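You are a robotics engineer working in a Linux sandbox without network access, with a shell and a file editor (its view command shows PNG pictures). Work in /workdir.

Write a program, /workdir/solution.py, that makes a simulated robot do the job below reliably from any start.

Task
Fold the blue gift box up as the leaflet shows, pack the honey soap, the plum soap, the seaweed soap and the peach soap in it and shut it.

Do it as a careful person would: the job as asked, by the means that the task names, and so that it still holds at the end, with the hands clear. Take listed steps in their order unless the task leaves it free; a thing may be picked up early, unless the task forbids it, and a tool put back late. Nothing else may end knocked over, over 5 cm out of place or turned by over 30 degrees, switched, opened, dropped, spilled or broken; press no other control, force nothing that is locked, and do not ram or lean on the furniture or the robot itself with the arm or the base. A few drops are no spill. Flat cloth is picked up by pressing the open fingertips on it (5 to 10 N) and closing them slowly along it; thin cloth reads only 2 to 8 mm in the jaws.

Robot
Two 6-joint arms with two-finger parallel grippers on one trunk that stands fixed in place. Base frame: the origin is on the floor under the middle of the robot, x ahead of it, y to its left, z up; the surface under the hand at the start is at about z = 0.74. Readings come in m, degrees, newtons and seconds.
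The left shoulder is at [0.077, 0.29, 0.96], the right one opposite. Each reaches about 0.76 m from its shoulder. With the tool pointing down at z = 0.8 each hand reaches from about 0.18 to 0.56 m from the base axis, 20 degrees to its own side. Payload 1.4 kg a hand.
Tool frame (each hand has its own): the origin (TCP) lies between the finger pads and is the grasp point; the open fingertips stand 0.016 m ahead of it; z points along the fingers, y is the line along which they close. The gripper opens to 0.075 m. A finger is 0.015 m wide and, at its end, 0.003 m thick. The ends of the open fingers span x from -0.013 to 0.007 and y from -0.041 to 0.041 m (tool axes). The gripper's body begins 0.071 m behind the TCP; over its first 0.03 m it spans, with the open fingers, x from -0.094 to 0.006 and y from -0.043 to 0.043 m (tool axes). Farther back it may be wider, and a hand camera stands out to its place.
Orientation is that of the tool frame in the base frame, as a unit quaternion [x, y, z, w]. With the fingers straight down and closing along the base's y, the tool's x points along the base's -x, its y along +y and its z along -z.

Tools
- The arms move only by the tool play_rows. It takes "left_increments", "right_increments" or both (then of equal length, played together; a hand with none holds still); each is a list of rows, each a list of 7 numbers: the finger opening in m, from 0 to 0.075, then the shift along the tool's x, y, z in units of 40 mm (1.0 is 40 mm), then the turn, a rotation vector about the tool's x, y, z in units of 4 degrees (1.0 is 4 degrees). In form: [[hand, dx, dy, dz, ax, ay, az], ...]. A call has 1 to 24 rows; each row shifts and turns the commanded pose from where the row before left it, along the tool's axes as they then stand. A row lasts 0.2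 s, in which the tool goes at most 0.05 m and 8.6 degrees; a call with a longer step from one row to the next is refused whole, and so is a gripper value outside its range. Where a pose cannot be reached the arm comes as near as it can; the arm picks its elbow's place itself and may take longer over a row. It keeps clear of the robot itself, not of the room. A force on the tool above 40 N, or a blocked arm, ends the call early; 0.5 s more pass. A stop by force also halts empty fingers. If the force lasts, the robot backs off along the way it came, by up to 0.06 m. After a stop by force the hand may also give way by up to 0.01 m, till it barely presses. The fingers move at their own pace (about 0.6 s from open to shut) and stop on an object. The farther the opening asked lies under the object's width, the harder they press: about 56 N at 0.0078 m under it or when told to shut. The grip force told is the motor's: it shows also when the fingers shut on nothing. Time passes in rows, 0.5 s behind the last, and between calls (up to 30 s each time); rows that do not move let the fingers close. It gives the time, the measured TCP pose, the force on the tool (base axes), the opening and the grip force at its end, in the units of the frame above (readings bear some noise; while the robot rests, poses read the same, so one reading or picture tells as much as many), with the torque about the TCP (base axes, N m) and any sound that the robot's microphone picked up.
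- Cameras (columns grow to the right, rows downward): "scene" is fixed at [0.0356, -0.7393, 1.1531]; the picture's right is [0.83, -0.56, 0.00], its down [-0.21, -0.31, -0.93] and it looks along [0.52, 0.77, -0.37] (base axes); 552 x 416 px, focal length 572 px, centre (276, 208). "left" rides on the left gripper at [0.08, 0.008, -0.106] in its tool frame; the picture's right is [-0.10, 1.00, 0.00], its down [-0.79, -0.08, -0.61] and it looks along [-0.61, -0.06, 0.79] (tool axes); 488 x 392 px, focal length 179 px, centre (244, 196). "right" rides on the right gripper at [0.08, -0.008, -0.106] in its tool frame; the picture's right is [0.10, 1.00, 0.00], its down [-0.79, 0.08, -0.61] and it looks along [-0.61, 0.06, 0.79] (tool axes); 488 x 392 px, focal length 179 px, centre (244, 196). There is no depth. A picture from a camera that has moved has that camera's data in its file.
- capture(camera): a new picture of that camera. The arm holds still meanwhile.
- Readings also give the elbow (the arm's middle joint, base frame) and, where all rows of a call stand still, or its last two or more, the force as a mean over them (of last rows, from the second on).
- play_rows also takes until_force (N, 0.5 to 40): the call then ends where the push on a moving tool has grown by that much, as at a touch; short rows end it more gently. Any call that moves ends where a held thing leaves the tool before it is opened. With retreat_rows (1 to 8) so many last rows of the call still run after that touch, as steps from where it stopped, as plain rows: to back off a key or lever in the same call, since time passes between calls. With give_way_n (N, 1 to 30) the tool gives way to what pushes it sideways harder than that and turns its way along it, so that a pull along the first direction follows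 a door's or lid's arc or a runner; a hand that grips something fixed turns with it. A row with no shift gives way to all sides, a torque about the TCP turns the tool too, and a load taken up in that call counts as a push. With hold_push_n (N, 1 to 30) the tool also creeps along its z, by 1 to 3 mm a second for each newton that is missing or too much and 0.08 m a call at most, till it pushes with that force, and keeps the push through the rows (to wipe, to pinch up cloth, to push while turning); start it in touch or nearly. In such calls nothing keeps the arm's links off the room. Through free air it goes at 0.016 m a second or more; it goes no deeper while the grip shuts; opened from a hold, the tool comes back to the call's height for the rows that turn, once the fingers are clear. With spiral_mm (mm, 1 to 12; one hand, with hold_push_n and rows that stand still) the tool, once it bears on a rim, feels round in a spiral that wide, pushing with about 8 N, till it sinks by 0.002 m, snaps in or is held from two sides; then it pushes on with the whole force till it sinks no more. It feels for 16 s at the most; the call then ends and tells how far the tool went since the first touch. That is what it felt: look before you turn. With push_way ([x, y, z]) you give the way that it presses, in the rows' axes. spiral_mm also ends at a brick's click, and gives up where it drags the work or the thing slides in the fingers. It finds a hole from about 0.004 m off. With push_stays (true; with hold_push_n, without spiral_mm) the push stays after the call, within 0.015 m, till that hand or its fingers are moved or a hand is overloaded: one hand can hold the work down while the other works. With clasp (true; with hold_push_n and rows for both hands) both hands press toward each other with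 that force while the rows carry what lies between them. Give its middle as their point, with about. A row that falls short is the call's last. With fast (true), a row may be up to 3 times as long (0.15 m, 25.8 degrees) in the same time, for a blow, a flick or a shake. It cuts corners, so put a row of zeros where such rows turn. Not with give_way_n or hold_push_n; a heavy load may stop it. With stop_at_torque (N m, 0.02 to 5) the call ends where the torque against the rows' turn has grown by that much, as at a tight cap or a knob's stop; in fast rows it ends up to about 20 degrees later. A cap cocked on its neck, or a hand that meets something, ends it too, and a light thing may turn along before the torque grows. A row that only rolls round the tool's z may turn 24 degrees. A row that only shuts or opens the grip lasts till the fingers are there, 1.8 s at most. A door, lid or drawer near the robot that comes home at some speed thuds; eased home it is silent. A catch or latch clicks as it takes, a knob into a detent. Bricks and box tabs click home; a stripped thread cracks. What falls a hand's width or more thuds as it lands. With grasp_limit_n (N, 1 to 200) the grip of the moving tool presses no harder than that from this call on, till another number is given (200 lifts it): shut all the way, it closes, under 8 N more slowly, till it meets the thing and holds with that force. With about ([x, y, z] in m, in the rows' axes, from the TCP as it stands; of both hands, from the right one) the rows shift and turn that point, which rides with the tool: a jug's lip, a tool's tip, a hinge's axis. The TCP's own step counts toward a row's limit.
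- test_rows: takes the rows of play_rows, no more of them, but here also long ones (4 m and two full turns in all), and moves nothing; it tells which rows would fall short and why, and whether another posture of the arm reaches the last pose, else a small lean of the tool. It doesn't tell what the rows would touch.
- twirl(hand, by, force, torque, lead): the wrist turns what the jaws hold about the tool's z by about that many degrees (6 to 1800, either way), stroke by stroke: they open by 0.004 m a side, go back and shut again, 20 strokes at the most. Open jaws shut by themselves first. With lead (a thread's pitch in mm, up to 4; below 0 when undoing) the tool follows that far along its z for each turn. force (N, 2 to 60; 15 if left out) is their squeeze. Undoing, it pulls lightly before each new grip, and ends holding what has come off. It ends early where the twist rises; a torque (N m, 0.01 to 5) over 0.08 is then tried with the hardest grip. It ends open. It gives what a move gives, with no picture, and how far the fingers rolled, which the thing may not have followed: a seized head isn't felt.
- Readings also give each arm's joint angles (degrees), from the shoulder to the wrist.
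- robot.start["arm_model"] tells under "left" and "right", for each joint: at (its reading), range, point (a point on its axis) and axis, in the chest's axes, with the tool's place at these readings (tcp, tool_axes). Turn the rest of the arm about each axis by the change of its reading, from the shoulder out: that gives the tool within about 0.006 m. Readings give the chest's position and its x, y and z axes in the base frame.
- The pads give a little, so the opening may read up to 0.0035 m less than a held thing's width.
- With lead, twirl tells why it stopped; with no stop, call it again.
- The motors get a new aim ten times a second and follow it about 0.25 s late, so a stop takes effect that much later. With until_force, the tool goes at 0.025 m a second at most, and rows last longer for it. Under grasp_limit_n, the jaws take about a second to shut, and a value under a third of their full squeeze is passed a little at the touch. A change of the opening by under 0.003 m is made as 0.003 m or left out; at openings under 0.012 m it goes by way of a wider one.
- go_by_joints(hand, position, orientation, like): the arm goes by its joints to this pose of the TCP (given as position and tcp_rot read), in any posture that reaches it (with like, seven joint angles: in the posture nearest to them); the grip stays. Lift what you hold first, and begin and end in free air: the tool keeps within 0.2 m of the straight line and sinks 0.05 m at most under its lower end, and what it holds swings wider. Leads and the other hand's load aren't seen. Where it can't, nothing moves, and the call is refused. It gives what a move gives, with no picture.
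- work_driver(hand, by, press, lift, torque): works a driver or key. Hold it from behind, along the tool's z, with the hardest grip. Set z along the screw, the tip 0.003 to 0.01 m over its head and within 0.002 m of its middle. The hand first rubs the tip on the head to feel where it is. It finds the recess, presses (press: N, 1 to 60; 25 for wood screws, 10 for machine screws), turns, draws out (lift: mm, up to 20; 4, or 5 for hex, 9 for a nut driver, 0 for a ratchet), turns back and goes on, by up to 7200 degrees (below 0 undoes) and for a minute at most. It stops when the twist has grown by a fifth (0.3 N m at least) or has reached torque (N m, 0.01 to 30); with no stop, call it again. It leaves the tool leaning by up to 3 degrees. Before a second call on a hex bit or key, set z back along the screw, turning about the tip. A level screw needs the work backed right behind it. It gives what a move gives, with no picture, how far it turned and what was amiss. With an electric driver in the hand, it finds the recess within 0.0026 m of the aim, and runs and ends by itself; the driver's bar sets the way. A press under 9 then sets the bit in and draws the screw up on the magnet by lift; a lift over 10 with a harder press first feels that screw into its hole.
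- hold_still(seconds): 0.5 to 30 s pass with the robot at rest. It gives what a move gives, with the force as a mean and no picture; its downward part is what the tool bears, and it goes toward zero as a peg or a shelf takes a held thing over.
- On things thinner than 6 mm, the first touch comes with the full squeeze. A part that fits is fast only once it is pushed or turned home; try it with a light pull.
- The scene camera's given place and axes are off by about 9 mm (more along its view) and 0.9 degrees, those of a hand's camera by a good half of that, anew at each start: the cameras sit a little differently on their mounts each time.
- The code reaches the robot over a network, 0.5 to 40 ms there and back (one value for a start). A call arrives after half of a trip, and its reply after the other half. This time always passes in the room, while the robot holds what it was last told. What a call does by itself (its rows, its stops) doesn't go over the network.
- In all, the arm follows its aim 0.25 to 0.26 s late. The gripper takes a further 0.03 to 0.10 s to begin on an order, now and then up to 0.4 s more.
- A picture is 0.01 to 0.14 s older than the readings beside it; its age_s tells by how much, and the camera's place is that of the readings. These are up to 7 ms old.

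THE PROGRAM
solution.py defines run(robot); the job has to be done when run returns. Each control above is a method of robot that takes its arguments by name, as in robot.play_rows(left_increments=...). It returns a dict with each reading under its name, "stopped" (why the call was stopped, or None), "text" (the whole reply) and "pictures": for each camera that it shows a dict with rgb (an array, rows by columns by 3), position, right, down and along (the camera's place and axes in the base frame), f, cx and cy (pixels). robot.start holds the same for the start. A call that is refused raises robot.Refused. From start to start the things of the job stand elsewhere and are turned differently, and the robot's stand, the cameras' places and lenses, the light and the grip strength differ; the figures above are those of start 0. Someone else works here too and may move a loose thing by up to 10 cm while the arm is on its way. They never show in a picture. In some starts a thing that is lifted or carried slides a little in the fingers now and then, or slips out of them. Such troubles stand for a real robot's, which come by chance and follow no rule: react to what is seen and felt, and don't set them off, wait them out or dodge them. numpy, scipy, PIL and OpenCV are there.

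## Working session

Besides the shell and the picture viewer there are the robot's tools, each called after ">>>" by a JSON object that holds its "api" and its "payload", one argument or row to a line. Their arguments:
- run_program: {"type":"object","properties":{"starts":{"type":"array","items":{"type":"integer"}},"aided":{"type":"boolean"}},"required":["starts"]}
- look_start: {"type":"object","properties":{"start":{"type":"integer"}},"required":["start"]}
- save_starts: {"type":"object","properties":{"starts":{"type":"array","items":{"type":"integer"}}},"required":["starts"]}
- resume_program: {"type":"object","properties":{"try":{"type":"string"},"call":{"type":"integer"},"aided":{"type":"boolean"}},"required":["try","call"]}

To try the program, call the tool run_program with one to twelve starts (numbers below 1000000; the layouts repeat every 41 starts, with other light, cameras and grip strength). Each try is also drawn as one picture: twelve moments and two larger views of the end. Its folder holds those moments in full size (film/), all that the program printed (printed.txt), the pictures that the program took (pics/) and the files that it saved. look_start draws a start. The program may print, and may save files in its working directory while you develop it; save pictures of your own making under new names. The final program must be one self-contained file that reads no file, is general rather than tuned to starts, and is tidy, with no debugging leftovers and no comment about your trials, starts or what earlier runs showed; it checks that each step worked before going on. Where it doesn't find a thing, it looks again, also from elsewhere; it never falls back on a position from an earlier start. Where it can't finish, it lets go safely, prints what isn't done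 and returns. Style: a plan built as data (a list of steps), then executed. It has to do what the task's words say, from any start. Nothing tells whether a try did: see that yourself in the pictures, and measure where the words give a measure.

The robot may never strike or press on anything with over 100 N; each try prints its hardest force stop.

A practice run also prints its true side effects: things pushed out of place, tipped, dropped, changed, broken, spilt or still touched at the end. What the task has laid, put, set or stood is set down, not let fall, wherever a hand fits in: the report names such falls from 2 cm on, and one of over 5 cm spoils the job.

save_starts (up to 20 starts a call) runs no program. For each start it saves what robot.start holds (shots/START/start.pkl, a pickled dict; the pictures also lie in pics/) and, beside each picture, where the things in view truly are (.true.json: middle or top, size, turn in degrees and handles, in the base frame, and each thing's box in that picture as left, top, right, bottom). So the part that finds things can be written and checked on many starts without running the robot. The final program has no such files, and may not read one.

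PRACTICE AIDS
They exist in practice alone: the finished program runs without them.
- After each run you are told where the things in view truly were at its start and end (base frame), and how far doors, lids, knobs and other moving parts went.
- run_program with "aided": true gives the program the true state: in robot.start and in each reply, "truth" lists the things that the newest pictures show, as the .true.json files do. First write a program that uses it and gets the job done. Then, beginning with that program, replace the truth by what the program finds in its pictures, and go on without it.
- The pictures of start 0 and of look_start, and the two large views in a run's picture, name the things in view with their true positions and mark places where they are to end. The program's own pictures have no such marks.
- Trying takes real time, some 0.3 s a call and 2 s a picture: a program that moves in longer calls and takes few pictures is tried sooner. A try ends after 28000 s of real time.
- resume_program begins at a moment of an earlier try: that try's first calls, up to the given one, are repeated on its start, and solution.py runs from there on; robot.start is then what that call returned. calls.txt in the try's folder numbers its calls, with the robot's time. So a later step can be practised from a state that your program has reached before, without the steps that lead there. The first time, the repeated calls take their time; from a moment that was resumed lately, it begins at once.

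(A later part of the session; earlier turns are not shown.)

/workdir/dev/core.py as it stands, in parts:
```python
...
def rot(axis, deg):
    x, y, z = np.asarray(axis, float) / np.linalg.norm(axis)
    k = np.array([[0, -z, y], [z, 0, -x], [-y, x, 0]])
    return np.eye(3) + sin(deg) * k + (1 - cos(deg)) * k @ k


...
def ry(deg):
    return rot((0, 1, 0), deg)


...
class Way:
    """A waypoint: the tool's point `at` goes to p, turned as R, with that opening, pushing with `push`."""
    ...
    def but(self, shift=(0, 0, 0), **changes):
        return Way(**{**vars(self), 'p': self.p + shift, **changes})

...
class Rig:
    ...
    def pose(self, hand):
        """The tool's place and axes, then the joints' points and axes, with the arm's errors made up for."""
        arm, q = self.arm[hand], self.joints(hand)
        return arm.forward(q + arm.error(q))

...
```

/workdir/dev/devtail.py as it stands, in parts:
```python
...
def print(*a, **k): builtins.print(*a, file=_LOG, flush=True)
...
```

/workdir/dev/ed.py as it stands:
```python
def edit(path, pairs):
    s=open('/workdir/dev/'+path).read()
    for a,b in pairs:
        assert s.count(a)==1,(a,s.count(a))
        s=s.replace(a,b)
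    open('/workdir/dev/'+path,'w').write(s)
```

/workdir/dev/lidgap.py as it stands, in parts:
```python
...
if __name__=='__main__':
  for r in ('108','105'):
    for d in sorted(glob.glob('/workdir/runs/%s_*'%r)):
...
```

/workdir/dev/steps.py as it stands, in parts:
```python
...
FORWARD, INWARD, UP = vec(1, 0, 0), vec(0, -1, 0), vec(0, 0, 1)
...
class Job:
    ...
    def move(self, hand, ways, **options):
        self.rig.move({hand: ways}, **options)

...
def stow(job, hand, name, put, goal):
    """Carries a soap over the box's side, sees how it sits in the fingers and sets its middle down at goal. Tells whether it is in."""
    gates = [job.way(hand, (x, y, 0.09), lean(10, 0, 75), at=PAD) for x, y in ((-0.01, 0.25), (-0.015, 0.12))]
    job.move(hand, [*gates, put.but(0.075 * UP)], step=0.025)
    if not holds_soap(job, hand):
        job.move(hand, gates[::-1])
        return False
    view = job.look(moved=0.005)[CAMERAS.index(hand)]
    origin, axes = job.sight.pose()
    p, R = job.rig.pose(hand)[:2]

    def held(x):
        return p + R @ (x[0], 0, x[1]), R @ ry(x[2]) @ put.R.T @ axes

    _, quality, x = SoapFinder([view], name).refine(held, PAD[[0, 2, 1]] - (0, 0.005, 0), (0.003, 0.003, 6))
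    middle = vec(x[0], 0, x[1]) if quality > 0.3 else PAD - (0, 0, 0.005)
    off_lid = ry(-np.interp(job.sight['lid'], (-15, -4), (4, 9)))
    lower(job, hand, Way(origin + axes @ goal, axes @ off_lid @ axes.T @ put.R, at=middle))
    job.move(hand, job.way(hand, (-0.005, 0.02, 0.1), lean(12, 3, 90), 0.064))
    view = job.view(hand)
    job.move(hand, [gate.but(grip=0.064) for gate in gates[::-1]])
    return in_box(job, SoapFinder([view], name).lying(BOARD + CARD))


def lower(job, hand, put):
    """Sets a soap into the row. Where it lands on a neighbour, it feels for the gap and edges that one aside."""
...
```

```bash
cd /workdir; dev/L 109 33 33 | cut -c1-200; dev/L 110 35 35 | cut -c1-200 | tail -10; sed -i "s/for r in ('108','105')/for r in ('109','110')/" dev/lidgap.py; python dev/lidgap.py
```

```text
== 109_start2974
STEP 33 pack honey #339
  m#340 look_for_soaps:921 l [ 56 301 170] e[ 2 -1 -6] F[0 0 2] g74.6/0.1 
  m#342 look_for_soaps:921 l [ -4 298 170] e[ 0  1 -3] F[1 0 1] g74.6/0.0 
  m#344 look_for_soaps:921 l [-83 275 150] e[0 3 4] F[ 0 -1 -4] g74.6/0.1 
  m#346 pick:1024 l [ 60 283  74] e[-4  1 -3] F[ 1 -1  0] g74.6/0.0 
  m#348 follow:1087 l [ 62 280  39] e[-4  4 -2] F[ 1 -1  0] g74.6/0.2 
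  m#349 follow:1087 l [ 65 277   5] e[-4  5 -2] F[ 1 -1  0] g74.6/0.1 
  m#350 pick:1040 l [ 65 277   5] e[-5  4 -3] F[ 1 -1  0] g53.6/14.6 
  m#351 pick:1041 l [ 65 277  75] e[ -7   3 -10] F[ 1 -1  3] g53.6/14.6 
  m#352 stow:1477 l [ 1 62 81] e[-7  6 -7] F[ 1 -1  2] g53.6/13.9 
  L#355 t560 stow:1481 (395 11 -2.9) [ 6.3  0.5 -0.9] q0.92/647
  m#356 follow:1087 l [ 1 62 61] e[4 0 2] F[0 0 0] g53.6/15.0 
   NOTE 357 the left forearm leant on something, up to 7 N
  m#357 follow:1087 l [-2 63 34] e[ 21 -12  20] F[ 0  1 -6] g53.6/15.5 
   NOTE 358 the left forearm leant on something, up to 10 N
  m#358 lower:1504 l [-2 63 13] e[ 33 -19  34] F[  0   1 -11] g53.6/14.7 
   NOTE 359 the left forearm leant on something, up to 11 N
  m#359 lower:1507 l [-2 63 34] e[ 26 -14  17] F[-2  2 -4] g53.6/14.7 
   NOTE 360 the left forearm leant on something, up to 8 N
  m#360 lower:1504 l [-2 55 13] e[-3 -1  4] F[ 2  0 -3] g53.6/15.1 
  m#361 set_down:1052 l [-2 63 10] e[-3 -6  6] F[ 2  1 -6] g53.6/14.6 
  m#362 set_down:1055 l [-2 63 96] e[-7  3 -8] F[1 0 2] g63.6/0.1 
  m#363 stow:1492 l [ -5  20 100] e[-6  4 -3] F[ 1 -1  0] g63.6/0.0 
  m#365 stow:1494 l [-11 250  90] e[-6  3 -3] F[ 1 -1  1] g63.6/0.1 
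  soap [-2. 50. 11.] 2.0 0
  m#444 follow:1087 l [ 1 22 61] e[-4  4 -6] F[ 0 -1  2] g53.6/15.5 
  m#445 follow:1087 l [ 5 20 40] e[-4  3 -1] F[ 1  0 -1] g53.6/15.4 
  m#446 lower:1504 l [ 5 20 19] e[-4  3 14] F[ 3 -1 -8] g53.6/15.5 
  m#447 lower:1507 l [ 5 20 40] e[-7  5 -5] F[ 1 -1  1] g53.6/15.5 
  m#448 lower:1504 l [ 5 12 19] e[-5  4  0] F[ 1 -1 -1] g53.6/15.7 
  m#449 set_down:1052 l [ 5 20 16] e[-3  0  0] F[ 1  0 -3] g53.6/15.1 
  m#450 set_down:1055 l [ 5 20 95] e[-6  2 -4] F[1 0 1] g63.6/0.1 
  m#451 stow:1492 l [ -5  20 100] e[-6  3 -4] F[ 1 -1  1] g63.6/0.0 
  m#453 stow:1494 l [-15 250  90] e[ 0  4 -1] F[ 0 -1  0] g63.6/0.1 
  soap [ 1. 19. 11.] 0.0 0
2974 33 l out  4 y  69 lid  -7.0/-10.9 B90 T-0.3 gap   -7 s7 [ 29.  20. 193.] [ 54.   3. 191.] leant
2974 34 r out  5 y -66 lid  -8.1/ -8.4 B90 T0.6 gap    9 s7 [ 17. -14. 195.] [ 39.   7. 195.] 
2974 35 l out  4 y  26 lid  -8.0/ -8.6 B90 T0.6 gap   -3 s7 [ 28. -25. 194.] [ 52. -44. 191.] 
2974 36 r out  5 y -20 lid  -7.3/ -7.0 B90 T0.6 gap   12 s7 [ 14.  35. 195.] [ 34.  59. 195.] 
2974 35 l out  4 y  25 lid  -1.3/ -3.7 B89 T-0.9 gap   -8 s7 [ 25. -24. 194.] [ 51. -40. 193.] 
2974 36 r out  5 y -22 lid  -1.4/  0.6 B89 T-0.9 gap    5 s7 [ 13.  34. 195.] [ 32.  58. 195.] 
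```

```bash
cd /workdir/dev; python - <<'E'
from ed import edit
edit('steps.py',[("""    off_lid = ry(-np.interp(job.sight['lid'], (-15, -4), (4, 9)))
    lower(job, hand, Way(origin + axes @ goal, axes @ off_lid @ axes.T @ put.R, at=middle))
""","""    lower(job, hand, Way(origin + axes @ goal, off_lid, at=middle))
"""),
("""    job.move(hand, [*gates, put.but(0.075 * UP)], step=0.025)
""","""    off_lid = rot(job.sight.pose()[1] @ INWARD, np.interp(job.sight['lid'], (-15, -4), (4.5, 9))) @ put.R
    job.move(hand, [*gates, put.but(0.075 * UP, R=off_lid)], step=0.025)
""")])
E
cd ..; python dev/mk.py 108_start2974 33 108_start2554 33 108_start3184 33 stop=38
```

```text
resume 108_start2974 call 339
resume 108_start2554 call 348
resume 108_start3184 call 329
```

>>> {"api": "resume_program", "payload": {
  "try": "108_start2974",
  "call": 339,
  "aided": true
}}

```text
start 2974: the program ran to its end; ended at 660 s after 97 calls; force stops 0; side effects: none; picture: runs/111_start2974/film.png
truly, at the start (base frame, m): blue gift box middle [0.372, -0.006, 0.75], turned -131.0 degrees; honey soap middle [0.261, 0.189, 0.758], turned -130.0 degrees; blue gift box inside top [0.375, -0.009, 0.751], turned -131.0 degrees; plum soap middle [0.298, -0.335, 0.758], turned 73.0 degrees; seaweed soap middle [0.466, 0.386, 0.758], turned 32.0 degrees; peach soap middle [0.415, -0.368, 0.758], turned -169.0 degrees; blue gift box right back ear middle [0.357, -0.151, 0.75], turned to 0.0 degrees (shut 90.0, open 0.0); blue gift box right lid wing middle [0.428, -0.203, 0.75], turned to 0.0 degrees (shut 90.0, open 0.0); blue gift box right wall top middle [0.267, -0.125, 0.75], turned to -0.0 degrees (shut 90.0, open 0.0); blue gift box right inner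 wall middle [0.246, -0.149, 0.75], turned to -0.0 degrees (shut 90.0, open 0.0); blue gift box right outer wall middle [0.288, -0.101, 0.75], turned to 0.0 degrees (shut 90.0, open 0.0); blue gift box front wall middle [0.307, 0.05, 0.75], turned to 0.0 degrees (shut 90.0, open 0.0); blue gift box right front ear middle [0.23, -0.039, 0.75], turned to -0.0 degrees (shut 90.0, open 0.0); blue gift box back wall middle [0.436, -0.063, 0.75], turned to -0.0 degrees (shut 90.0, open 0.0); blue gift box lid middle [0.5, -0.119, 0.75], turned to 0.0 degrees (shut 90.0, open 0.0); blue gift box left front ear middle [0.386, 0.138, 0.75], turned to -0.0 degrees (shut 90.0, open 0.0)
truly, at the end (base frame, m): blue gift box middle [0.384, 0.011, 0.75], turned -91.0 degrees; honey soap middle [0.386, 0.075, 0.76], turned 178.0 degrees; plum soap middle [0.383, -0.046, 0.76], turned 176.0 degrees; seaweed soap middle [0.382, 0.038, 0.76], turned -1.0 degrees; peach soap middle [0.385, -0.005, 0.76], turned -3.0 degrees; blue gift box left lid wing middle [0.449, 0.12, 0.866], turned to -1.3 degrees (shut 90.0, open 0.0); blue gift box right lid wing middle [0.453, -0.099, 0.865], turned to -16.5 degrees (shut 90.0, open 0.0); blue gift box right wall top middle [0.383, -0.083, 0.81], turned to 90.4 degrees (shut 90.0, open 0.0); blue gift box left wall top middle [0.385, 0.105, 0.81], turned to 90.0 degrees (shut 90.0, open 0.0); blue gift box right outer wall middle [0.383, -0.085, 0.78], turned to 89.6 degrees (shut 90.0, open 0.0); blue gift box left outer wall middle [0.385, 0.107, 0.78], turned to 89.6 degrees (shut 90.0, open 0.0); blue gift box right inner wall middle [0.383, -0.08, 0.78], turned to 88.9 degrees (shut 90.0, open 0.0); blue gift box left inner wall middle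 [0.385, 0.102, 0.781], turned to 89.3 degrees (shut 90.0, open 0.0); blue gift box lid middle [0.448, 0.011, 0.864], turned to -7.2 degrees (shut 90.0, open 0.0); blue gift box front wall middle [0.328, 0.012, 0.78], turned to 89.1 degrees (shut 90.0, open 0.0); gift box work board middle [0.431, -0.005, 0.744], turned -90.0 degrees
truly, parts that move: blue gift box right back ear turns from 90 (shut) to 0 (open) degrees: 0 at the start, 0 to 89.5 on the way, 89.5 at the end; blue gift box right lid wing turns from 90 (shut) to 0 (open) degrees: 0 at the start, -16.6 to 0 on the way, -16.5 at the end; blue gift box right wall top turns from 90 (shut) to 0 (open) degrees: -0 at the start, -0 to 90.4 on the way, 90.4 at the end; blue gift box right inner wall turns from 90 (shut) to 0 (open) degrees: -0 at the start, -0 to 88.9 on the way, 88.9 at the end; blue gift box right outer wall turns from 90 (shut) to 0 (open) degrees: 0 at the start, 0 to 89.6 on the way, 89.6 at the end; blue gift box front wall turns from 90 (shut) to 0 (open) degrees: 0 at the start, 0 to 89.5 on the way, 89.1 at the end; blue gift box right front ear turns from 90 (shut) to 0 (open) degrees: -0 at the start, -0 to 89.5 on the way, 89.5 at the end; blue gift box back wall turns from 90 (shut) to 0 (open) degrees: -0 at the start, -0 to 90.5 on the way, 89.8 at the end
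```

>>> {"api": "resume_program", "payload": {
  "try": "108_start2554",
  "call": 348,
  "aided": true
}}

```text
start 2554: the program ran to its end; ended at 702 s after 96 calls; force stops 0; side effects: none; picture: runs/112_start2554/film.png
truly, at the start (base frame, m): blue gift box middle [0.344, 0.14, 0.75], turned -90.0 degrees; honey soap middle [0.436, 0.338, 0.758], turned -27.0 degrees; blue gift box inside top [0.348, 0.14, 0.751], turned -90.0 degrees; plum soap middle [0.226, -0.179, 0.758], turned -140.0 degrees; seaweed soap middle [0.447, 0.517, 0.758], turned 63.0 degrees; peach soap middle [0.358, -0.182, 0.758], turned 113.0 degrees; blue gift box right front ear middle [0.26, 0.022, 0.75], turned to -0.0 degrees (shut 90.0, open 0.0); blue gift box left inner wall middle [0.344, 0.33, 0.75], turned to -0.0 degrees (shut 90.0, open 0.0); blue gift box left wall top middle [0.344, 0.298, 0.75], turned to -0.0 degrees (shut 90.0, open 0.0); blue gift box left outer wall middle [0.344, 0.266, 0.75], turned to 0.0 degrees (shut 90.0, open 0.0); blue gift box right outer wall middle [0.344, 0.014, 0.75], turned to 0.0 degrees (shut 90.0, open 0.0); blue gift box right wall top middle [0.344, -0.018, 0.75], turned to -0.0 degrees (shut 90.0, open 0.0); blue gift box right inner wall middle [0.344, -0.05, 0.75], turned to -0.0 degrees (shut 90.0, open 0.0); blue gift box left front ear middle [0.26, 0.258, 0.75], turned to -0.0 degrees (shut 90.0, open 0.0); blue gift box left back ear middle [0.428, 0.258, 0.75], turned to 0.0 degrees (shut 90.0, open 0.0); blue gift box front wall middle [0.258, 0.14, 0.75], turned to 0.0 degrees (shut 90.0, open 0.0)
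truly, at the end (base frame, m): blue gift box middle [0.375, -0.006, 0.75], turned -93.0 degrees; honey soap middle [0.379, 0.055, 0.76], turned 178.0 degrees; plum soap middle [0.374, -0.066, 0.76], turned -5.0 degrees; seaweed soap middle [0.375, 0.017, 0.76], turned -1.0 degrees; peach soap middle [0.377, -0.025, 0.76], turned 177.0 degrees; blue gift box right lid wing middle [0.436, -0.118, 0.866], turned to -10.8 degrees (shut 90.0, open 0.0); blue gift box left lid wing middle [0.443, 0.101, 0.866], turned to -1.2 degrees (shut 90.0, open 0.0); gift box work board middle [0.428, 0.14, 0.744], turned -90.0 degrees; blue gift box right wall top middle [0.37, -0.099, 0.81], turned to 86.6 degrees (shut 90.0, open 0.0); blue gift box left wall top middle [0.379, 0.088, 0.81], turned to 85.3 degrees (shut 90.0, open 0.0); blue gift box right outer wall middle [0.37, -0.102, 0.78], turned to 89.6 degrees (shut 90.0, open 0.0); blue gift box left outer wall middle [0.38, 0.09, 0.78], turned to 89.6 degrees (shut 90.0, open 0.0); blue gift box right inner wall middle [0.371, -0.096, 0.781], turned to 92.7 degrees (shut 90.0, open 0.0); blue gift box left inner wall middle [0.379, 0.085, 0.781], turned to 94.0 degrees (shut 90.0, open 0.0); blue gift box lid middle [0.437, -0.009, 0.865], turned to -6.1 degrees (shut 90.0, open 0.0); blue gift box front wall middle [0.319, -0.003, 0.78], turned to 89.1 degrees (shut 90.0, open 0.0)
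truly, parts that move: blue gift box right front ear turns from 90 (shut) to 0 (open) degrees: -0 at the start, -78 to 172 on the way, 89.5 at the end; blue gift box left inner wall turns from 90 (shut) to 0 (open) degrees: -0 at the start, -0 to 140.3 on the way, 94 at the end; blue gift box left wall top turns from 90 (shut) to 0 (open) degrees: -0 at the start, -0.2 to 87.3 on the way, 85.3 at the end; blue gift box left outer wall turns from 90 (shut) to 0 (open) degrees: 0 at the start, 0 to 90.4 on the way, 89.6 at the end; blue gift box right outer wall turns from 90 (shut) to 0 (open) degrees: 0 at the start, 0 to 90.5 on the way, 89.6 at the end; blue gift box right wall top turns from 90 (shut) to 0 (open) degrees: -0 at the start, -0.3 to 87.8 on the way, 86.6 at the end; blue gift box right inner wall turns from 90 (shut) to 0 (open) degrees: -0 at the start, -0 to 128.7 on the way, 92.7 at the end; blue gift box left front ear turns from 90 (shut) to 0 (open) degrees: -0 at the start, -78 to 172 on the way, 89.5 at the end
```

```bash
cd /workdir; dev/S 111; dev/S 112; grep -n "leant\|passed its" runs/111*/log.txt runs/112*/log.txt; dev/F; python - <<'E'
for k in [0,2,3,5,6,7,11,13,15,17,21,26]:
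    print(k+41*(100+k), end=', ')
E
```

```text
== 111_start2974 33:[-1,62,11],-1.0,0 34:[-0,-57,11],-3.0,0 35:[-1,27,11],0.0,0 36:[,1,-16,11],-2.0,0
    
    37:DONE 38 t660
== 112_start2554 33:[2,60,11],0.0,0 34:[,2,-61,11],-3.0,0 35:[-1,23,11],1.0,0 36:[,3,-19,11],0.0,0
    
    37:DONE 38 t702
1746 solution.py
4100, 4184, 4226, 4310, 4352, 4394, 4562, 4646, 4730, 4814, 4982, 5192, 
```

>>> {"api": "run_program", "payload": {
  "starts": [30,31,32,33,34,35,36,37,38,39,40]
}}

```text
start 30: the program ran to its end; ended at 843 s after 541 calls; force stops 1, the hardest at 40 N; side effects: none; picture: runs/113_start30/film.png
truly, at the start (base frame, m): blue gift box middle [0.394, -0.01, 0.75], turned -90.0 degrees; honey soap middle [0.542, 0.276, 0.758], turned -6.0 degrees; blue gift box inside top [0.398, -0.01, 0.751], turned -90.0 degrees; plum soap middle [0.467, -0.278, 0.758], turned -79.0 degrees; seaweed soap middle [0.293, 0.25, 0.758], turned 130.0 degrees; peach soap middle [0.294, -0.324, 0.758], turned -108.0 degrees; blue gift box left front ear middle [0.31, 0.108, 0.75], turned to -0.0 degrees (shut 90.0, open 0.0); blue gift box left wall top middle [0.394, 0.148, 0.75], turned to -0.0 degrees (shut 90.0, open 0.0); blue gift box left outer wall middle [0.394, 0.116, 0.75], turned to 0.0 degrees (shut 90.0, open 0.0); blue gift box left inner wall middle [0.394, 0.18, 0.75], turned to -0.0 degrees (shut 90.0, open 0.0); blue gift box front wall middle [0.308, -0.01, 0.75], turned to 0.0 degrees (shut 90.0, open 0.0); blue gift box right front ear middle [0.31, -0.128, 0.75], turned to -0.0 degrees (shut 90.0, open 0.0); blue gift box right wall top middle [0.394, -0.168, 0.75], turned to -0.0 degrees (shut 90.0, open 0.0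); blue gift box right inner wall middle [0.394, -0.2, 0.75], turned to -0.0 degrees (shut 90.0, open 0.0); blue gift box left back ear middle [0.478, 0.108, 0.75], turned to 0.0 degrees (shut 90.0, open 0.0); blue gift box right outer wall middle [0.394, -0.136, 0.75], turned to 0.0 degrees (shut 90.0, open 0.0)
truly, at the end (base frame, m): blue gift box right wall top middle [0.396, -0.095, 0.81], turned to 86.1 degrees (shut 90.0, open 0.0); blue gift box left wall top middle [0.389, 0.093, 0.81], turned to 86.9 degrees (shut 90.0, open 0.0); blue gift box right outer wall middle [0.396, -0.097, 0.78], turned to 89.6 degrees (shut 90.0, open 0.0); blue gift box right lid wing middle [0.396, -0.089, 0.785], turned to 89.3 degrees (shut 90.0, open 0.0); blue gift box right inner wall middle [0.396, -0.092, 0.781], turned to 93.2 degrees (shut 90.0, open 0.0); blue gift box left outer wall middle [0.388, 0.095, 0.78], turned to 89.6 degrees (shut 90.0, open 0.0); blue gift box left lid wing middle [0.389, 0.086, 0.785], turned to 90.1 degrees (shut 90.0, open 0.0); blue gift box left inner wall middle [0.389, 0.09, 0.781], turned to 92.4 degrees (shut 90.0, open 0.0); blue gift box lid middle [0.393, -0.001, 0.808], turned to 91.5 degrees (shut 90.0, open 0.0); gift box work board middle [0.478, -0.01, 0.744], turned -90.0 degrees; blue gift box tuck flap middle [0.338, -0.003, 0.779], turned to 88.0 degrees (shut 90.0, open 0.0); blue gift box front wall middle [0.336, -0.003, 0.78], turned to 89.3 degrees (shut 90.0, open 0.0)
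truly, parts that move: blue gift box left front ear turns from 90 (shut) to 0 (open) degrees: -0 at the start, -77.5 to 172 on the way, 89.5 at the end; blue gift box left wall top turns from 90 (shut) to 0 (open) degrees: -0 at the start, -0.5 to 88.2 on the way, 86.9 at the end; blue gift box left outer wall turns from 90 (shut) to 0 (open) degrees: 0 at the start, 0 to 90.5 on the way, 89.6 at the end; blue gift box left inner wall turns from 90 (shut) to 0 (open) degrees: -0 at the start, -0 to 124 on the way, 92.4 at the end; blue gift box front wall turns from 90 (shut) to 0 (open) degrees: 0 at the start, 0 to 165.2 on the way, 89.3 at the end; blue gift box right front ear turns from 90 (shut) to 0 (open) degrees: -0 at the start, -77.5 to 172 on the way, 89.5 at the end; blue gift box right wall top turns from 90 (shut) to 0 (open) degrees: -0 at the start, -0.3 to 87.3 on the way, 86.1 at the end; blue gift box right inner wall turns from 90 (shut) to 0 (open) degrees: -0 at the start, -0 to 131 on the way, 93.2 at the end
The box is folded, packed and shut.

start 31: the program ran to its end; ended at 790 s after 525 calls; force stops 1, the hardest at 40 N; side effects: none; picture: runs/113_start31/film.png
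truly, at the start (base frame, m): blue gift box middle [0.41, 0.145, 0.75], turned -161.0 degrees; honey soap middle [0.43, 0.366, 0.758], turned 156.0 degrees; blue gift box inside top [0.411, 0.141, 0.751], turned -161.0 degrees; plum soap middle [0.282, -0.288, 0.758], turned -115.0 degrees; seaweed soap middle [0.289, 0.483, 0.758], turned -178.0 degrees; peach soap middle [0.459, -0.273, 0.758], turned 87.0 degrees; blue gift box front wall middle [0.381, 0.226, 0.75], turned to 0.0 degrees (shut 90.0, open 0.0); blue gift box left front ear middle [0.493, 0.264, 0.75], turned to -0.0 degrees (shut 90.0, open 0.0); blue gift box right front ear middle [0.27, 0.185, 0.75], turned to -0.0 degrees (shut 90.0, open 0.0); blue gift box left outer wall middle [0.529, 0.187, 0.75], turned to 0.0 degrees (shut 90.0, open 0.0); blue gift box right outer wall middle [0.291, 0.103, 0.75], turned to 0.0 degrees (shut 90.0, open 0.0); blue gift box left wall top middle [0.559, 0.198, 0.75], turned to -0.0 degrees (shut 90.0, open 0.0); gift box work board middle [0.428, 0.09, 0.744], turned -90.0 degrees; blue gift box right wall top middle [0.261, 0.093, 0.75], turned to -0.0 degrees (shut 90.0, open 0.0); blue gift box left inner wall middle [0.589, 0.208, 0.75], turned to -0.0 degrees (shut 90.0, open 0.0); blue gift box back wall middle [0.439, 0.064, 0.75], turned to -0.0 degrees (shut 90.0, open 0.0)
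truly, at the end (base frame, m): blue gift box left wall top middle [0.385, 0.102, 0.81], turned to 93.9 degrees (shut 90.0, open 0.0); blue gift box right wall top middle [0.384, -0.085, 0.81], turned to 90.8 degrees (shut 90.0, open 0.0); blue gift box left outer wall middle [0.385, 0.104, 0.78], turned to 89.6 degrees (shut 90.0, open 0.0); blue gift box left lid wing middle [0.385, 0.096, 0.785], turned to 89.0 degrees (shut 90.0, open 0.0); blue gift box left inner wall middle [0.385, 0.099, 0.78], turned to 85.4 degrees (shut 90.0, open 0.0); blue gift box right outer wall middle [0.384, -0.088, 0.78], turned to 89.6 degrees (shut 90.0, open 0.0); blue gift box right lid wing middle [0.384, -0.079, 0.785], turned to 89.6 degrees (shut 90.0, open 0.0); blue gift box right inner wall middle [0.384, -0.083, 0.78], turned to 88.5 degrees (shut 90.0, open 0.0); gift box work board middle [0.428, 0.09, 0.744], turned -90.0 degrees; blue gift box lid middle [0.385, 0.008, 0.808], turned to 91.5 degrees (shut 90.0, open 0.0); blue gift box back wall middle [0.44, 0.008, 0.78], turned to 90.7 degrees (shut 90.0, open 0.0); blue gift box tuck flap middle [0.33, 0.008, 0.779], turned to 88.0 degrees (shut 90.0, open 0.0); blue gift box front wall middle [0.328, 0.008, 0.78], turned to 89.3 degrees (shut 90.0, open 0.0); gift box leaflet middle [0.79, 0.044, 0.873], turned -91.0 degrees
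truly, parts that move: blue gift box front wall turns from 90 (shut) to 0 (open) degrees: 0 at the start, 0 to 165.4 on the way, 89.3 at the end; blue gift box left front ear turns from 90 (shut) to 0 (open) degrees: -0 at the start, -78.3 to 172 on the way, 89.5 at the end; blue gift box right front ear turns from 90 (shut) to 0 (open) degrees: -0 at the start, -78.3 to 172 on the way, 89.5 at the end; blue gift box left outer wall turns from 90 (shut) to 0 (open) degrees: 0 at the start, 0 to 90.5 on the way, 89.6 at the end; blue gift box right outer wall turns from 90 (shut) to 0 (open) degrees: 0 at the start, 0 to 90.4 on the way, 89.6 at the end; blue gift box left wall top turns from 90 (shut) to 0 (open) degrees: -0 at the start, -0.3 to 95.1 on the way, 93.9 at the end; blue gift box right wall top turns from 90 (shut) to 0 (open) degrees: -0 at the start, -0.3 to 92.3 on the way, 90.8 at the end; blue gift box left inner wall turns from 90 (shut) to 0 (open) degrees: -0 at the start, -0 to 130.2 on the way, 85.4 at the end
The box is folded, packed and shut.

start 32: the program ran to its end; ended at 866 s after 566 calls; force stops 0; side effects: none; picture: runs/113_start32/film.png
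truly, at the start (base frame, m): blue gift box middle [0.344, -0.06, 0.75], turned -90.0 degrees; honey soap middle [0.224, 0.203, 0.758], turned -102.0 degrees; blue gift box inside top [0.348, -0.06, 0.751], turned -90.0 degrees; plum soap middle [0.242, -0.4, 0.758], turned 25.0 degrees; seaweed soap middle [0.494, 0.175, 0.758], turned 73.0 degrees; peach soap middle [0.374, -0.391, 0.758], turned -61.0 degrees; blue gift box left front ear middle [0.26, 0.058, 0.75], turned to -0.0 degrees (shut 90.0, open 0.0); blue gift box front wall middle [0.258, -0.06, 0.75], turned to 0.0 degrees (shut 90.0, open 0.0); blue gift box left outer wall middle [0.344, 0.066, 0.75], turned to 0.0 degrees (shut 90.0, open 0.0); blue gift box right wall top middle [0.344, -0.218, 0.75], turned to -0.0 degrees (shut 90.0, open 0.0); blue gift box right inner wall middle [0.344, -0.25, 0.75], turned to -0.0 degrees (shut 90.0, open 0.0); blue gift box left wall top middle [0.344, 0.098, 0.75], turned to -0.0 degrees (shut 90.0, open 0.0); blue gift box right outer wall middle [0.344, -0.186, 0.75], turned to 0.0 degrees (shut 90.0, open 0.0); blue gift box right front ear middle [0.26, -0.178, 0.75], turned to -0.0 degrees (shut 90.0, open 0.0); blue gift box left inner wall middle [0.344, 0.13, 0.75], turned to -0.0 degrees (shut 90.0, open 0.0); blue gift box right back ear middle [0.428, -0.178, 0.75], turned to 0.0 degrees (shut 90.0, open 0.0)
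truly, at the end (base frame, m): blue gift box middle [0.386, -0.004, 0.75], turned -90.0 degrees; plum soap middle [0.387, -0.065, 0.76], turned 180.0 degrees; blue gift box left wall top middle [0.386, 0.09, 0.81], turned to 86.3 degrees (shut 90.0, open 0.0); blue gift box right wall top middle [0.385, -0.097, 0.81], turned to 89.9 degrees (shut 90.0, open 0.0); blue gift box left lid wing middle [0.382, 0.084, 0.799], turned to 90.1 degrees (shut 90.0, open 0.0); blue gift box right lid wing middle [0.381, -0.092, 0.799], turned to 88.8 degrees (shut 90.0, open 0.0); blue gift box left outer wall middle [0.386, 0.092, 0.78], turned to 89.6 degrees (shut 90.0, open 0.0); blue gift box right outer wall middle [0.385, -0.1, 0.78], turned to 89.6 degrees (shut 90.0, open 0.0); gift box work board middle [0.428, -0.06, 0.744], turned -90.0 degrees; blue gift box lid middle [0.387, -0.004, 0.821], turned to 78.0 degrees (shut 90.0, open 0.0); blue gift box tuck flap middle [0.332, -0.003, 0.805], turned to 98.8 degrees (shut 90.0, open 0.0); blue gift box front wall middle [0.329, -0.003, 0.78], turned to 88.9 degrees (shut 90.0, open 0.0); gift box leaflet middle [0.768, -0.06, 0.873], turned -90.0 degrees
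truly, parts that move: blue gift box left front ear turns from 90 (shut) to 0 (open) degrees: -0 at the start, -78.1 to 172 on the way, 89.5 at the end; blue gift box front wall turns from 90 (shut) to 0 (open) degrees: 0 at the start, 0 to 165.4 on the way, 88.9 at the end; blue gift box left outer wall turns from 90 (shut) to 0 (open) degrees: 0 at the start, 0 to 90.5 on the way, 89.6 at the end; blue gift box right wall top turns from 90 (shut) to 0 (open) degrees: -0 at the start, -0.4 to 91.1 on the way, 89.9 at the end; blue gift box right inner wall turns from 90 (shut) to 0 (open) degrees: -0 at the start, -0 to 129.7 on the way, 89.4 at the end; blue gift box left wall top turns from 90 (shut) to 0 (open) degrees: -0 at the start, -0.2 to 87.6 on the way, 86.3 at the end; blue gift box right outer wall turns from 90 (shut) to 0 (open) degrees: 0 at the start, 0 to 90.5 on the way, 89.6 at the end; blue gift box right front ear turns from 90 (shut) to 0 (open) degrees: -0 at the start, -78.1 to 172 on the way, 89.5 at the end
Trying to fold the wings and the tuck, and shut the lid, the lid stands at 75 degrees.
Trying to fold the wings and the tuck, and shut the lid, the right hand cannot reach [ 0.356 -0.177  0.859].
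Trying to fold the wings and the tuck, and shut the lid, the right hand cannot reach [ 0.356 -0.177  0.859].
Trying to fold the wings and the tuck, and shut the lid, the right hand cannot reach [ 0.356 -0.177  0.859].
Not done: fold the wings and the tuck, and shut the lid.

start 33: the program ran to its end; ended at 785 s after 503 calls; force stops 1, the hardest at 40 N; side effects: none; picture: runs/113_start33/film.png
truly, at the start (base frame, m): blue gift box middle [0.444, 0.04, 0.75], turned -90.0 degrees; honey soap middle [0.587, 0.412, 0.758], turned -46.0 degrees; blue gift box inside top [0.448, 0.04, 0.751], turned -90.0 degrees; plum soap middle [0.414, -0.22, 0.758], turned 41.0 degrees; seaweed soap middle [0.415, 0.409, 0.758], turned 8.0 degrees; peach soap middle [0.613, -0.203, 0.758], turned -85.0 degrees; blue gift box right front ear middle [0.36, -0.078, 0.75], turned to -0.0 degrees (shut 90.0, open 0.0); blue gift box left front ear middle [0.36, 0.158, 0.75], turned to -0.0 degrees (shut 90.0, open 0.0); blue gift box front wall middle [0.358, 0.04, 0.75], turned to 0.0 degrees (shut 90.0, open 0.0); blue gift box right outer wall middle [0.444, -0.086, 0.75], turned to 0.0 degrees (shut 90.0, open 0.0); blue gift box right wall top middle [0.444, -0.118, 0.75], turned to -0.0 degrees (shut 90.0, open 0.0); blue gift box left outer wall middle [0.444, 0.166, 0.75], turned to 0.0 degrees (shut 90.0, open 0.0); blue gift box left wall top middle [0.444, 0.198, 0.75], turned to -0.0 degrees (shut 90.0, open 0.0); blue gift box right inner wall middle [0.444, -0.15, 0.75], turned to -0.0 degrees (shut 90.0, open 0.0); blue gift box left inner wall middle [0.444, 0.23, 0.75], turned to -0.0 degrees (shut 90.0, open 0.0); blue gift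 box right back ear middle [0.528, -0.078, 0.75], turned to 0.0 degrees (shut 90.0, open 0.0)
truly, at the end (base frame, m): blue gift box left wall top middle [0.4, 0.097, 0.81], turned to 95.3 degrees (shut 90.0, open 0.0); blue gift box right wall top middle [0.39, -0.09, 0.81], turned to 89.7 degrees (shut 90.0, open 0.0); blue gift box left outer wall middle [0.401, 0.099, 0.78], turned to 89.6 degrees (shut 90.0, open 0.0); blue gift box left lid wing middle [0.4, 0.091, 0.785], turned to 89.0 degrees (shut 90.0, open 0.0); blue gift box left inner wall middle [0.4, 0.094, 0.78], turned to 84.0 degrees (shut 90.0, open 0.0); blue gift box right outer wall middle [0.39, -0.092, 0.78], turned to 89.6 degrees (shut 90.0, open 0.0); blue gift box right lid wing middle [0.39, -0.084, 0.785], turned to 89.0 degrees (shut 90.0, open 0.0); blue gift box right inner wall middle [0.39, -0.087, 0.781], turned to 89.6 degrees (shut 90.0, open 0.0); blue gift box lid middle [0.396, 0.003, 0.808], turned to 91.5 degrees (shut 90.0, open 0.0); gift box work board middle [0.528, 0.04, 0.744], turned -90.0 degrees; blue gift box tuck flap middle [0.341, 0.007, 0.779], turned to 88.0 degrees (shut 90.0, open 0.0); blue gift box front wall middle [0.339, 0.007, 0.78], turned to 89.3 degrees (shut 90.0, open 0.0)
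truly, parts that move: blue gift box right front ear turns from 90 (shut) to 0 (open) degrees: -0 at the start, -77.6 to 172 on the way, 89.5 at the end; blue gift box left front ear turns from 90 (shut) to 0 (open) degrees: -0 at the start, -77.6 to 172 on the way, 89.5 at the end; blue gift box front wall turns from 90 (shut) to 0 (open) degrees: 0 at the start, 0 to 165.3 on the way, 89.3 at the end; blue gift box right outer wall turns from 90 (shut) to 0 (open) degrees: 0 at the start, 0 to 90.5 on the way, 89.6 at the end; blue gift box right wall top turns from 90 (shut) to 0 (open) degrees: -0 at the start, -0.2 to 90.9 on the way, 89.7 at the end; blue gift box left outer wall turns from 90 (shut) to 0 (open) degrees: 0 at the start, 0 to 90.5 on the way, 89.6 at the end; blue gift box left wall top turns from 90 (shut) to 0 (open) degrees: -0 at the start, -0.1 to 96.5 on the way, 95.3 at the end; blue gift box right inner wall turns from 90 (shut) to 0 (open) degrees: -0 at the start, -0 to 128.7 on the way, 89.6 at the end
The box is folded, packed and shut.

start 34: the program ran to its end; ended at 768 s after 504 calls; force stops 0; side effects: none; picture: runs/113_start34/film.png
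truly, at the start (base frame, m): blue gift box middle [0.34, 0.074, 0.75], turned -103.0 degrees; honey soap middle [0.466, 0.412, 0.758], turned 25.0 degrees; blue gift box inside top [0.344, 0.073, 0.751], turned -103.0 degrees; plum soap middle [0.278, -0.256, 0.758], turned 123.0 degrees; seaweed soap middle [0.331, 0.433, 0.758], turned -143.0 degrees; peach soap middle [0.46, -0.239, 0.758], turned 35.0 degrees; blue gift box right front ear middle [0.231, -0.022, 0.75], turned to -0.0 degrees (shut 90.0, open 0.0); blue gift box right outer wall middle [0.311, -0.049, 0.75], turned to 0.0 degrees (shut 90.0, open 0.0); blue gift box right wall top middle [0.304, -0.08, 0.75], turned to -0.0 degrees (shut 90.0, open 0.0); blue gift box right inner wall middle [0.297, -0.111, 0.75], turned to -0.0 degrees (shut 90.0, open 0.0); blue gift box front wall middle [0.257, 0.094, 0.75], turned to 0.0 degrees (shut 90.0, open 0.0); blue gift box right back ear middle [0.395, -0.06, 0.75], turned to 0.0 degrees (shut 90.0, open 0.0); blue gift box back wall middle [0.424, 0.055, 0.75], turned to -0.0 degrees (shut 90.0, open 0.0); gift box work board middle [0.428, 0.04, 0.744], turned -90.0 degrees; blue gift box left front ear middle [0.284, 0.208, 0.75], turned to -0.0 degrees (shut 90.0, open 0.0); blue gift box left outer wall middle [0.368, 0.197, 0.75], turned to 0.0 degrees (shut 90.0, open 0.0)
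truly, at the end (base frame, m): blue gift box left wall top middle [0.386, 0.094, 0.81], turned to 86.5 degrees (shut 90.0, open 0.0); blue gift box right wall top middle [0.384, -0.093, 0.81], turned to 88.4 degrees (shut 90.0, open 0.0); blue gift box left outer wall middle [0.386, 0.097, 0.78], turned to 89.6 degrees (shut 90.0, open 0.0); blue gift box left lid wing middle [0.385, 0.089, 0.785], turned to 89.0 degrees (shut 90.0, open 0.0); blue gift box left inner wall middle [0.386, 0.092, 0.781], turned to 92.8 degrees (shut 90.0, open 0.0); blue gift box right outer wall middle [0.384, -0.095, 0.78], turned to 89.6 degrees (shut 90.0, open 0.0); blue gift box right lid wing middle [0.383, -0.087, 0.785], turned to 89.0 degrees (shut 90.0, open 0.0); blue gift box right inner wall middle [0.384, -0.09, 0.781], turned to 90.9 degrees (shut 90.0, open 0.0); gift box work board middle [0.428, 0.04, 0.744], turned -90.0 degrees; blue gift box lid middle [0.385, 0.001, 0.808], turned to 91.0 degrees (shut 90.0, open 0.0); blue gift box tuck flap middle [0.331, 0.001, 0.779], turned to 88.5 degrees (shut 90.0, open 0.0); blue gift box front wall middle [0.329, 0.001, 0.78], turned to 89.3 degrees (shut 90.0, open 0.0); gift box leaflet middle [0.767, 0.053, 0.873], turned -90.0 degrees
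truly, parts that move: blue gift box right front ear turns from 90 (shut) to 0 (open) degrees: -0 at the start, -77.9 to 172 on the way, 89.5 at the end; blue gift box right outer wall turns from 90 (shut) to 0 (open) degrees: 0 at the start, 0 to 90.5 on the way, 89.6 at the end; blue gift box right wall top turns from 90 (shut) to 0 (open) degrees: -0 at the start, -0.3 to 89.4 on the way, 88.4 at the end; blue gift box right inner wall turns from 90 (shut) to 0 (open) degrees: -0 at the start, -0 to 125.2 on the way, 90.9 at the end; blue gift box front wall turns from 90 (shut) to 0 (open) degrees: 0 at the start, 0 to 165.6 on the way, 89.3 at the end; blue gift box right back ear turns from 90 (shut) to 0 (open) degrees: 0 at the start, -1.1 to 172 on the way, 89.5 at the end; blue gift box back wall turns from 90 (shut) to 0 (open) degrees: -0 at the start, -0 to 118.3 on the way, 91.1 at the end; blue gift box left front ear turns from 90 (shut) to 0 (open) degrees: -0 at the start, -77.9 to 172 on the way, 89.5 at the end
The box is folded, packed and shut.

start 35: the program ran to its end; ended at 908 s after 714 calls; force stops 0; side effects: none; picture: runs/113_start35/film.png
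truly, at the start (base frame, m): blue gift box middle [0.418, 0.096, 0.75], turned 175.0 degrees; honey soap middle [0.37, 0.335, 0.758], turned 73.0 degrees; blue gift box inside top [0.418, 0.092, 0.751], turned 175.0 degrees; plum soap middle [0.341, -0.342, 0.758], turned 104.0 degrees; seaweed soap middle [0.442, 0.257, 0.758], turned -164.0 degrees; peach soap middle [0.346, -0.228, 0.758], turned 157.0 degrees; blue gift box right front ear middle [0.308, 0.191, 0.75], turned to -0.0 degrees (shut 90.0, open 0.0); blue gift box right lid wing middle [0.293, -0.066, 0.75], turned to 0.0 degrees (shut 90.0, open 0.0); blue gift box front wall middle [0.426, 0.181, 0.75], turned to 0.0 degrees (shut 90.0, open 0.0); blue gift box right outer wall middle [0.293, 0.107, 0.75], turned to 0.0 degrees (shut 90.0, open 0.0); blue gift box tuck flap middle [0.395, -0.156, 0.75], turned to 0.0 degrees (shut 90.0, open 0.0); blue gift box lid middle [0.403, -0.074, 0.75], turned to 0.0 degrees (shut 90.0, open 0.0); blue gift box right wall top middle [0.26, 0.11, 0.75], turned to -0.0 degrees (shut 90.0, open 0.0); blue gift box right inner wall middle [0.229, 0.113, 0.75], turned to -0.0 degrees (shut 90.0, open 0.0); blue gift box right back ear middle [0.293, 0.023, 0.75], turned to 0.0 degrees (shut 90.0, open 0.0); blue gift box back wall middle [0.41, 0.01, 0.75], turned to -0.0 degrees (shut 90.0, open 0.0)
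truly, at the end (base frame, m): blue gift box middle [0.387, 0.001, 0.75], turned -86.0 degrees; honey soap middle [0.37, 0.332, 0.758], turned 73.0 degrees; blue gift box inside top [0.391, 0.002, 0.751], turned -86.0 degrees; plum soap middle [0.343, -0.345, 0.758], turned 104.0 degrees; seaweed soap middle [0.466, 0.33, 0.758], turned -160.0 degrees; peach soap middle [0.403, -0.243, 0.758], turned -176.0 degrees; blue gift box left inner wall middle [0.374, 0.191, 0.75], turned to 0.0 degrees (shut 90.0, open 0.0); blue gift box right inner wall middle [0.4, -0.188, 0.75], turned to 0.0 degrees (shut 90.0, open 0.0); blue gift box left wall top middle [0.377, 0.159, 0.75], turned to 0.1 degrees (shut 90.0, open 0.0); blue gift box right wall top middle [0.398, -0.157, 0.75], turned to -0.0 degrees (shut 90.0, open 0.0); blue gift box left outer wall middle [0.379, 0.127, 0.75], turned to 0.1 degrees (shut 90.0, open 0.0); blue gift box left back ear middle [0.463, 0.125, 0.75], turned to 0.0 degrees (shut 90.0, open 0.0); blue gift box right outer wall middle [0.396, -0.124, 0.75], turned to 0.0 degrees (shut 90.0, open 0.0); blue gift box right back ear middle [0.479, -0.111, 0.75], turned to 0.1 degrees (shut 90.0, open 0.0); blue gift box right front ear middle [0.311, -0.122, 0.75], turned to 0.0 degrees (shut 90.0, open 0.0); blue gift box left lid wing middle [0.552, 0.123, 0.75], turned to 0.0 degrees (shut 90.0, open 0.0)
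truly, parts that move: blue gift box right front ear turns from 90 (shut) to 0 (open) degrees: -0 at the start, -0 to -0 on the way, 0 at the end; blue gift box right lid wing turns from 90 (shut) to 0 (open) degrees: 0 at the start, 0 to 0.3 on the way, -0 at the end; blue gift box front wall turns from 90 (shut) to 0 (open) degrees: 0 at the start, 0 to 0.1 on the way, 0.1 at the end; blue gift box right outer wall turns from 90 (shut) to 0 (open) degrees: 0 at the start, 0 to 0.1 on the way, 0 at the end; blue gift box tuck flap turns from 90 (shut) to 0 (open) degrees: 0 at the start, 0 to 0 on the way, 0 at the end; blue gift box lid turns from 90 (shut) to 0 (open) degrees: 0 at the start, 0 to 0.1 on the way, 0.1 at the end; blue gift box right wall top turns from 90 (shut) to 0 (open) degrees: -0 at the start, -0.1 to 0.1 on the way, -0 at the end; blue gift box right inner wall turns from 90 (shut) to 0 (open) degrees: -0 at the start, -0 to -0 on the way, 0 at the end
Trying to lift the right inner wall, the right inner would not lift.
Trying to lift the right inner wall, the right inner would not lift.
Trying to lift the right inner wall, the right inner would not lift.
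Trying to lift the right inner wall, the right inner would not lift.
Not done: lift the right inner wall; lift the left inner wall; lift the back wall; lift the front wall; fold the back wall up; fold the front wall up; fold the right front ear in; fold the right back ear in; fold the left front ear in; fold the left back ear in; draw the back wall upright; roll and lock the right wall; roll and lock the left wall; let go of the box; pack the honey soap; pack the plum soap; pack the seaweed soap; pack the peach soap; fold the wings and the tuck, and shut the lid.

start 36: the program ran to its end; ended at 818 s after 536 calls; force stops 0; side effects: none; picture: runs/113_start36/film.png
truly, at the start (base frame, m): blue gift box middle [0.459, 0.021, 0.75], turned -104.0 degrees; honey soap middle [0.617, 0.256, 0.758], turned 103.0 degrees; blue gift box inside top [0.463, 0.02, 0.751], turned -104.0 degrees; plum soap middle [0.427, -0.341, 0.758], turned -129.0 degrees; seaweed soap middle [0.408, 0.298, 0.758], turned -1.0 degrees; peach soap middle [0.556, -0.347, 0.758], turned -177.0 degrees; blue gift box left front ear middle [0.406, 0.156, 0.75], turned to -0.0 degrees (shut 90.0, open 0.0); blue gift box right inner wall middle [0.412, -0.163, 0.75], turned to -0.0 degrees (shut 90.0, open 0.0); blue gift box left inner wall middle [0.506, 0.205, 0.75], turned to -0.0 degrees (shut 90.0, open 0.0); blue gift box left wall top middle [0.498, 0.174, 0.75], turned to -0.0 degrees (shut 90.0, open 0.0); blue gift box right wall top middle [0.42, -0.132, 0.75], turned to -0.0 degrees (shut 90.0, open 0.0)
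truly, at the end (base frame, m): blue gift box left wall top middle [0.396, 0.093, 0.81], turned to 92.9 degrees (shut 90.0, open 0.0); blue gift box left outer wall middle [0.396, 0.095, 0.78], turned to 89.6 degrees (shut 90.0, open 0.0); blue gift box left lid wing middle [0.395, 0.087, 0.785], turned to 89.0 degrees (shut 90.0, open 0.0); blue gift box left inner wall middle [0.396, 0.09, 0.78], turned to 86.4 degrees (shut 90.0, open 0.0); blue gift box right wall top middle [0.376, -0.094, 0.81], turned to 87.8 degrees (shut 90.0, open 0.0); blue gift box right outer wall middle [0.376, -0.096, 0.78], turned to 89.6 degrees (shut 90.0, open 0.0); blue gift box right lid wing middle [0.376, -0.088, 0.785], turned to 89.0 degrees (shut 90.0, open 0.0); blue gift box right inner wall middle [0.376, -0.091, 0.781], turned to 91.5 degrees (shut 90.0, open 0.0); blue gift box lid middle [0.387, -0.001, 0.808], turned to 91.5 degrees (shut 90.0, open 0.0); blue gift box back wall middle [0.441, -0.006, 0.78], turned to 90.7 degrees (shut 90.0, open 0.0); blue gift box tuck flap middle [0.332, 0.005, 0.779], turned to 88.0 degrees (shut 90.0, open 0.0); blue gift box front wall middle [0.33, 0.005, 0.78], turned to 89.3 degrees (shut 90.0, open 0.0); gift box work board middle [0.528, -0.01, 0.744], turned -90.0 degrees
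truly, parts that move: blue gift box left front ear turns from 90 (shut) to 0 (open) degrees: -0 at the start, -77.3 to 172 on the way, 89.5 at the end; blue gift box right inner wall turns from 90 (shut) to 0 (open) degrees: -0 at the start, -0 to 125.8 on the way, 91.5 at the end; blue gift box left inner wall turns from 90 (shut) to 0 (open) degrees: -0 at the start, -0 to 135.3 on the way, 86.4 at the end; blue gift box left wall top turns from 90 (shut) to 0 (open) degrees: -0 at the start, -0.1 to 94.2 on the way, 92.9 at the end; blue gift box right wall top turns from 90 (shut) to 0 (open) degrees: -0 at the start, -0.3 to 88.9 on the way, 87.8 at the end; blue gift box right outer wall turns from 90 (shut) to 0 (open) degrees: 0 at the start, 0 to 90.4 on the way, 89.6 at the end; blue gift box right front ear turns from 90 (shut) to 0 (open) degrees: -0 at the start, -77.3 to 172 on the way, 89.5 at the end; blue gift box left outer wall turns from 90 (shut) to 0 (open) degrees: 0 at the start, 0 to 90.4 on the way, 89.6 at the end
The box is folded, packed and shut.

start 37: the program ran to its end; ended at 180 s after 140 calls; force stops 0; side effects: none; picture: runs/113_start37/film.png
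truly, at the start (base frame, m): blue gift box middle [0.411, 0.054, 0.75], turned 6.0 degrees; honey soap middle [0.225, 0.357, 0.758], turned -22.0 degrees; blue gift box inside top [0.411, 0.058, 0.751], turned 6.0 degrees; plum soap middle [0.493, -0.205, 0.758], turned 55.0 degrees; seaweed soap middle [0.396, 0.416, 0.758], turned -74.0 degrees; peach soap middle [0.513, -0.126, 0.758], turned 140.0 degrees; blue gift box left lid wing middle [0.285, 0.215, 0.75], turned to 0.0 degrees (shut 90.0, open 0.0); blue gift box lid middle [0.395, 0.224, 0.75], turned to 0.0 degrees (shut 90.0, open 0.0); blue gift box back wall middle [0.403, 0.14, 0.75], turned to -0.0 degrees (shut 90.0, open 0.0); blue gift box left back ear middle [0.285, 0.127, 0.75], turned to 0.0 degrees (shut 90.0, open 0.0); blue gift box tuck flap middle [0.387, 0.306, 0.75], turned to 0.0 degrees (shut 90.0, open 0.0); gift box work board middle [0.428, 0.14, 0.744], turned -90.0 degrees; blue gift box left outer wall middle [0.286, 0.042, 0.75], turned to -0.0 degrees (shut 90.0, open 0.0); blue gift box right lid wing middle [0.504, 0.236, 0.75], turned to 0.0 degrees (shut 90.0, open 0.0); blue gift box left wall top middle [0.253, 0.039, 0.75], turned to -0.0 degrees (shut 90.0, open 0.0); blue gift box right back ear middle [0.52, 0.15, 0.75], turned to 0.0 degrees (shut 90.0, open 0.0)
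truly, at the end (base frame, m): blue gift box middle [0.319, 0.044, 0.75], turned 1.0 degrees; honey soap middle [0.225, 0.357, 0.758], turned -22.0 degrees; blue gift box inside top [0.319, 0.048, 0.751], turned 1.0 degrees; plum soap middle [0.473, -0.329, 0.749], turned 71.0 degrees; seaweed soap middle [0.396, 0.416, 0.758], turned -74.0 degrees; peach soap middle [0.381, -0.345, 0.749], turned -179.0 degrees; blue gift box left lid wing middle [0.206, 0.215, 0.75], turned to 0.0 degrees (shut 90.0, open 0.0); blue gift box left back ear middle [0.199, 0.127, 0.75], turned to 0.0 degrees (shut 90.0, open 0.0); blue gift box lid middle [0.316, 0.215, 0.75], turned to 0.0 degrees (shut 90.0, open 0.0); blue gift box tuck flap middle [0.315, 0.297, 0.75], turned to 0.0 degrees (shut 90.0, open 0.0); blue gift box back wall middle [0.317, 0.13, 0.75], turned to -0.0 degrees (shut 90.0, open 0.0); blue gift box left outer wall middle [0.193, 0.042, 0.75], turned to -0.0 degrees (shut 90.0, open 0.0); blue gift box left wall top middle [0.161, 0.042, 0.75], turned to -0.0 degrees (shut 90.0, open 0.0); blue gift box right lid wing middle [0.426, 0.218, 0.75], turned to 0.0 degrees (shut 90.0, open 0.0); blue gift box right front ear middle [0.438, -0.038, 0.75], turned to 0.0 degrees (shut 90.0, open 0.0); gift box work board middle [0.428, 0.14, 0.744], turned -90.0 degrees
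truly, parts that move: blue gift box left lid wing turns from 90 (shut) to 0 (open) degrees: 0 at the start, 0 to 0.1 on the way, 0 at the end; blue gift box lid turns from 90 (shut) to 0 (open) degrees: 0 at the start, 0 to 0 on the way, 0 at the end; blue gift box back wall turns from 90 (shut) to 0 (open) degrees: -0 at the start, -0 to -0 on the way, -0 at the end; blue gift box left back ear turns from 90 (shut) to 0 (open) degrees: 0 at the start, 0 to 0 on the way, 0 at the end; blue gift box tuck flap turns from 90 (shut) to 0 (open) degrees: 0 at the start, 0 to 0 on the way, 0 at the end; blue gift box left outer wall turns from 90 (shut) to 0 (open) degrees: -0 at the start, -0 to -0 on the way, -0 at the end; blue gift box right lid wing turns from 90 (shut) to 0 (open) degrees: 0 at the start, 0 to 0 on the way, 0 at the end; blue gift box left wall top turns from 90 (shut) to 0 (open) degrees: -0 at the start, -0 to -0 on the way, -0 at the end
Trying to slide the blank into place, a move fell short.
Trying to slide the blank into place, a move fell short.
Trying to slide the blank into place, the box is not where it was expected.
Trying to slide the blank into place, a move fell short.
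While letting go, a move fell short.
While going aside, a move fell short.
Not done: slide the blank into place; lift the right inner wall; lift the left inner wall; lift the back wall; lift the front wall; fold the back wall up; fold the front wall up; fold the right front ear in; fold the right back ear in; fold the left front ear in; fold the left back ear in; draw the back wall upright; roll and lock the right wall; roll and lock the left wall; let go of the box; pack the honey soap; pack the plum soap; pack the seaweed soap; pack the peach soap; fold the wings and the tuck, and shut the lid.

start 38: the program ran to its end; ended at 891 s after 634 calls; force stops 1, the hardest at 40 N; side effects: none; picture: runs/113_start38/film.png
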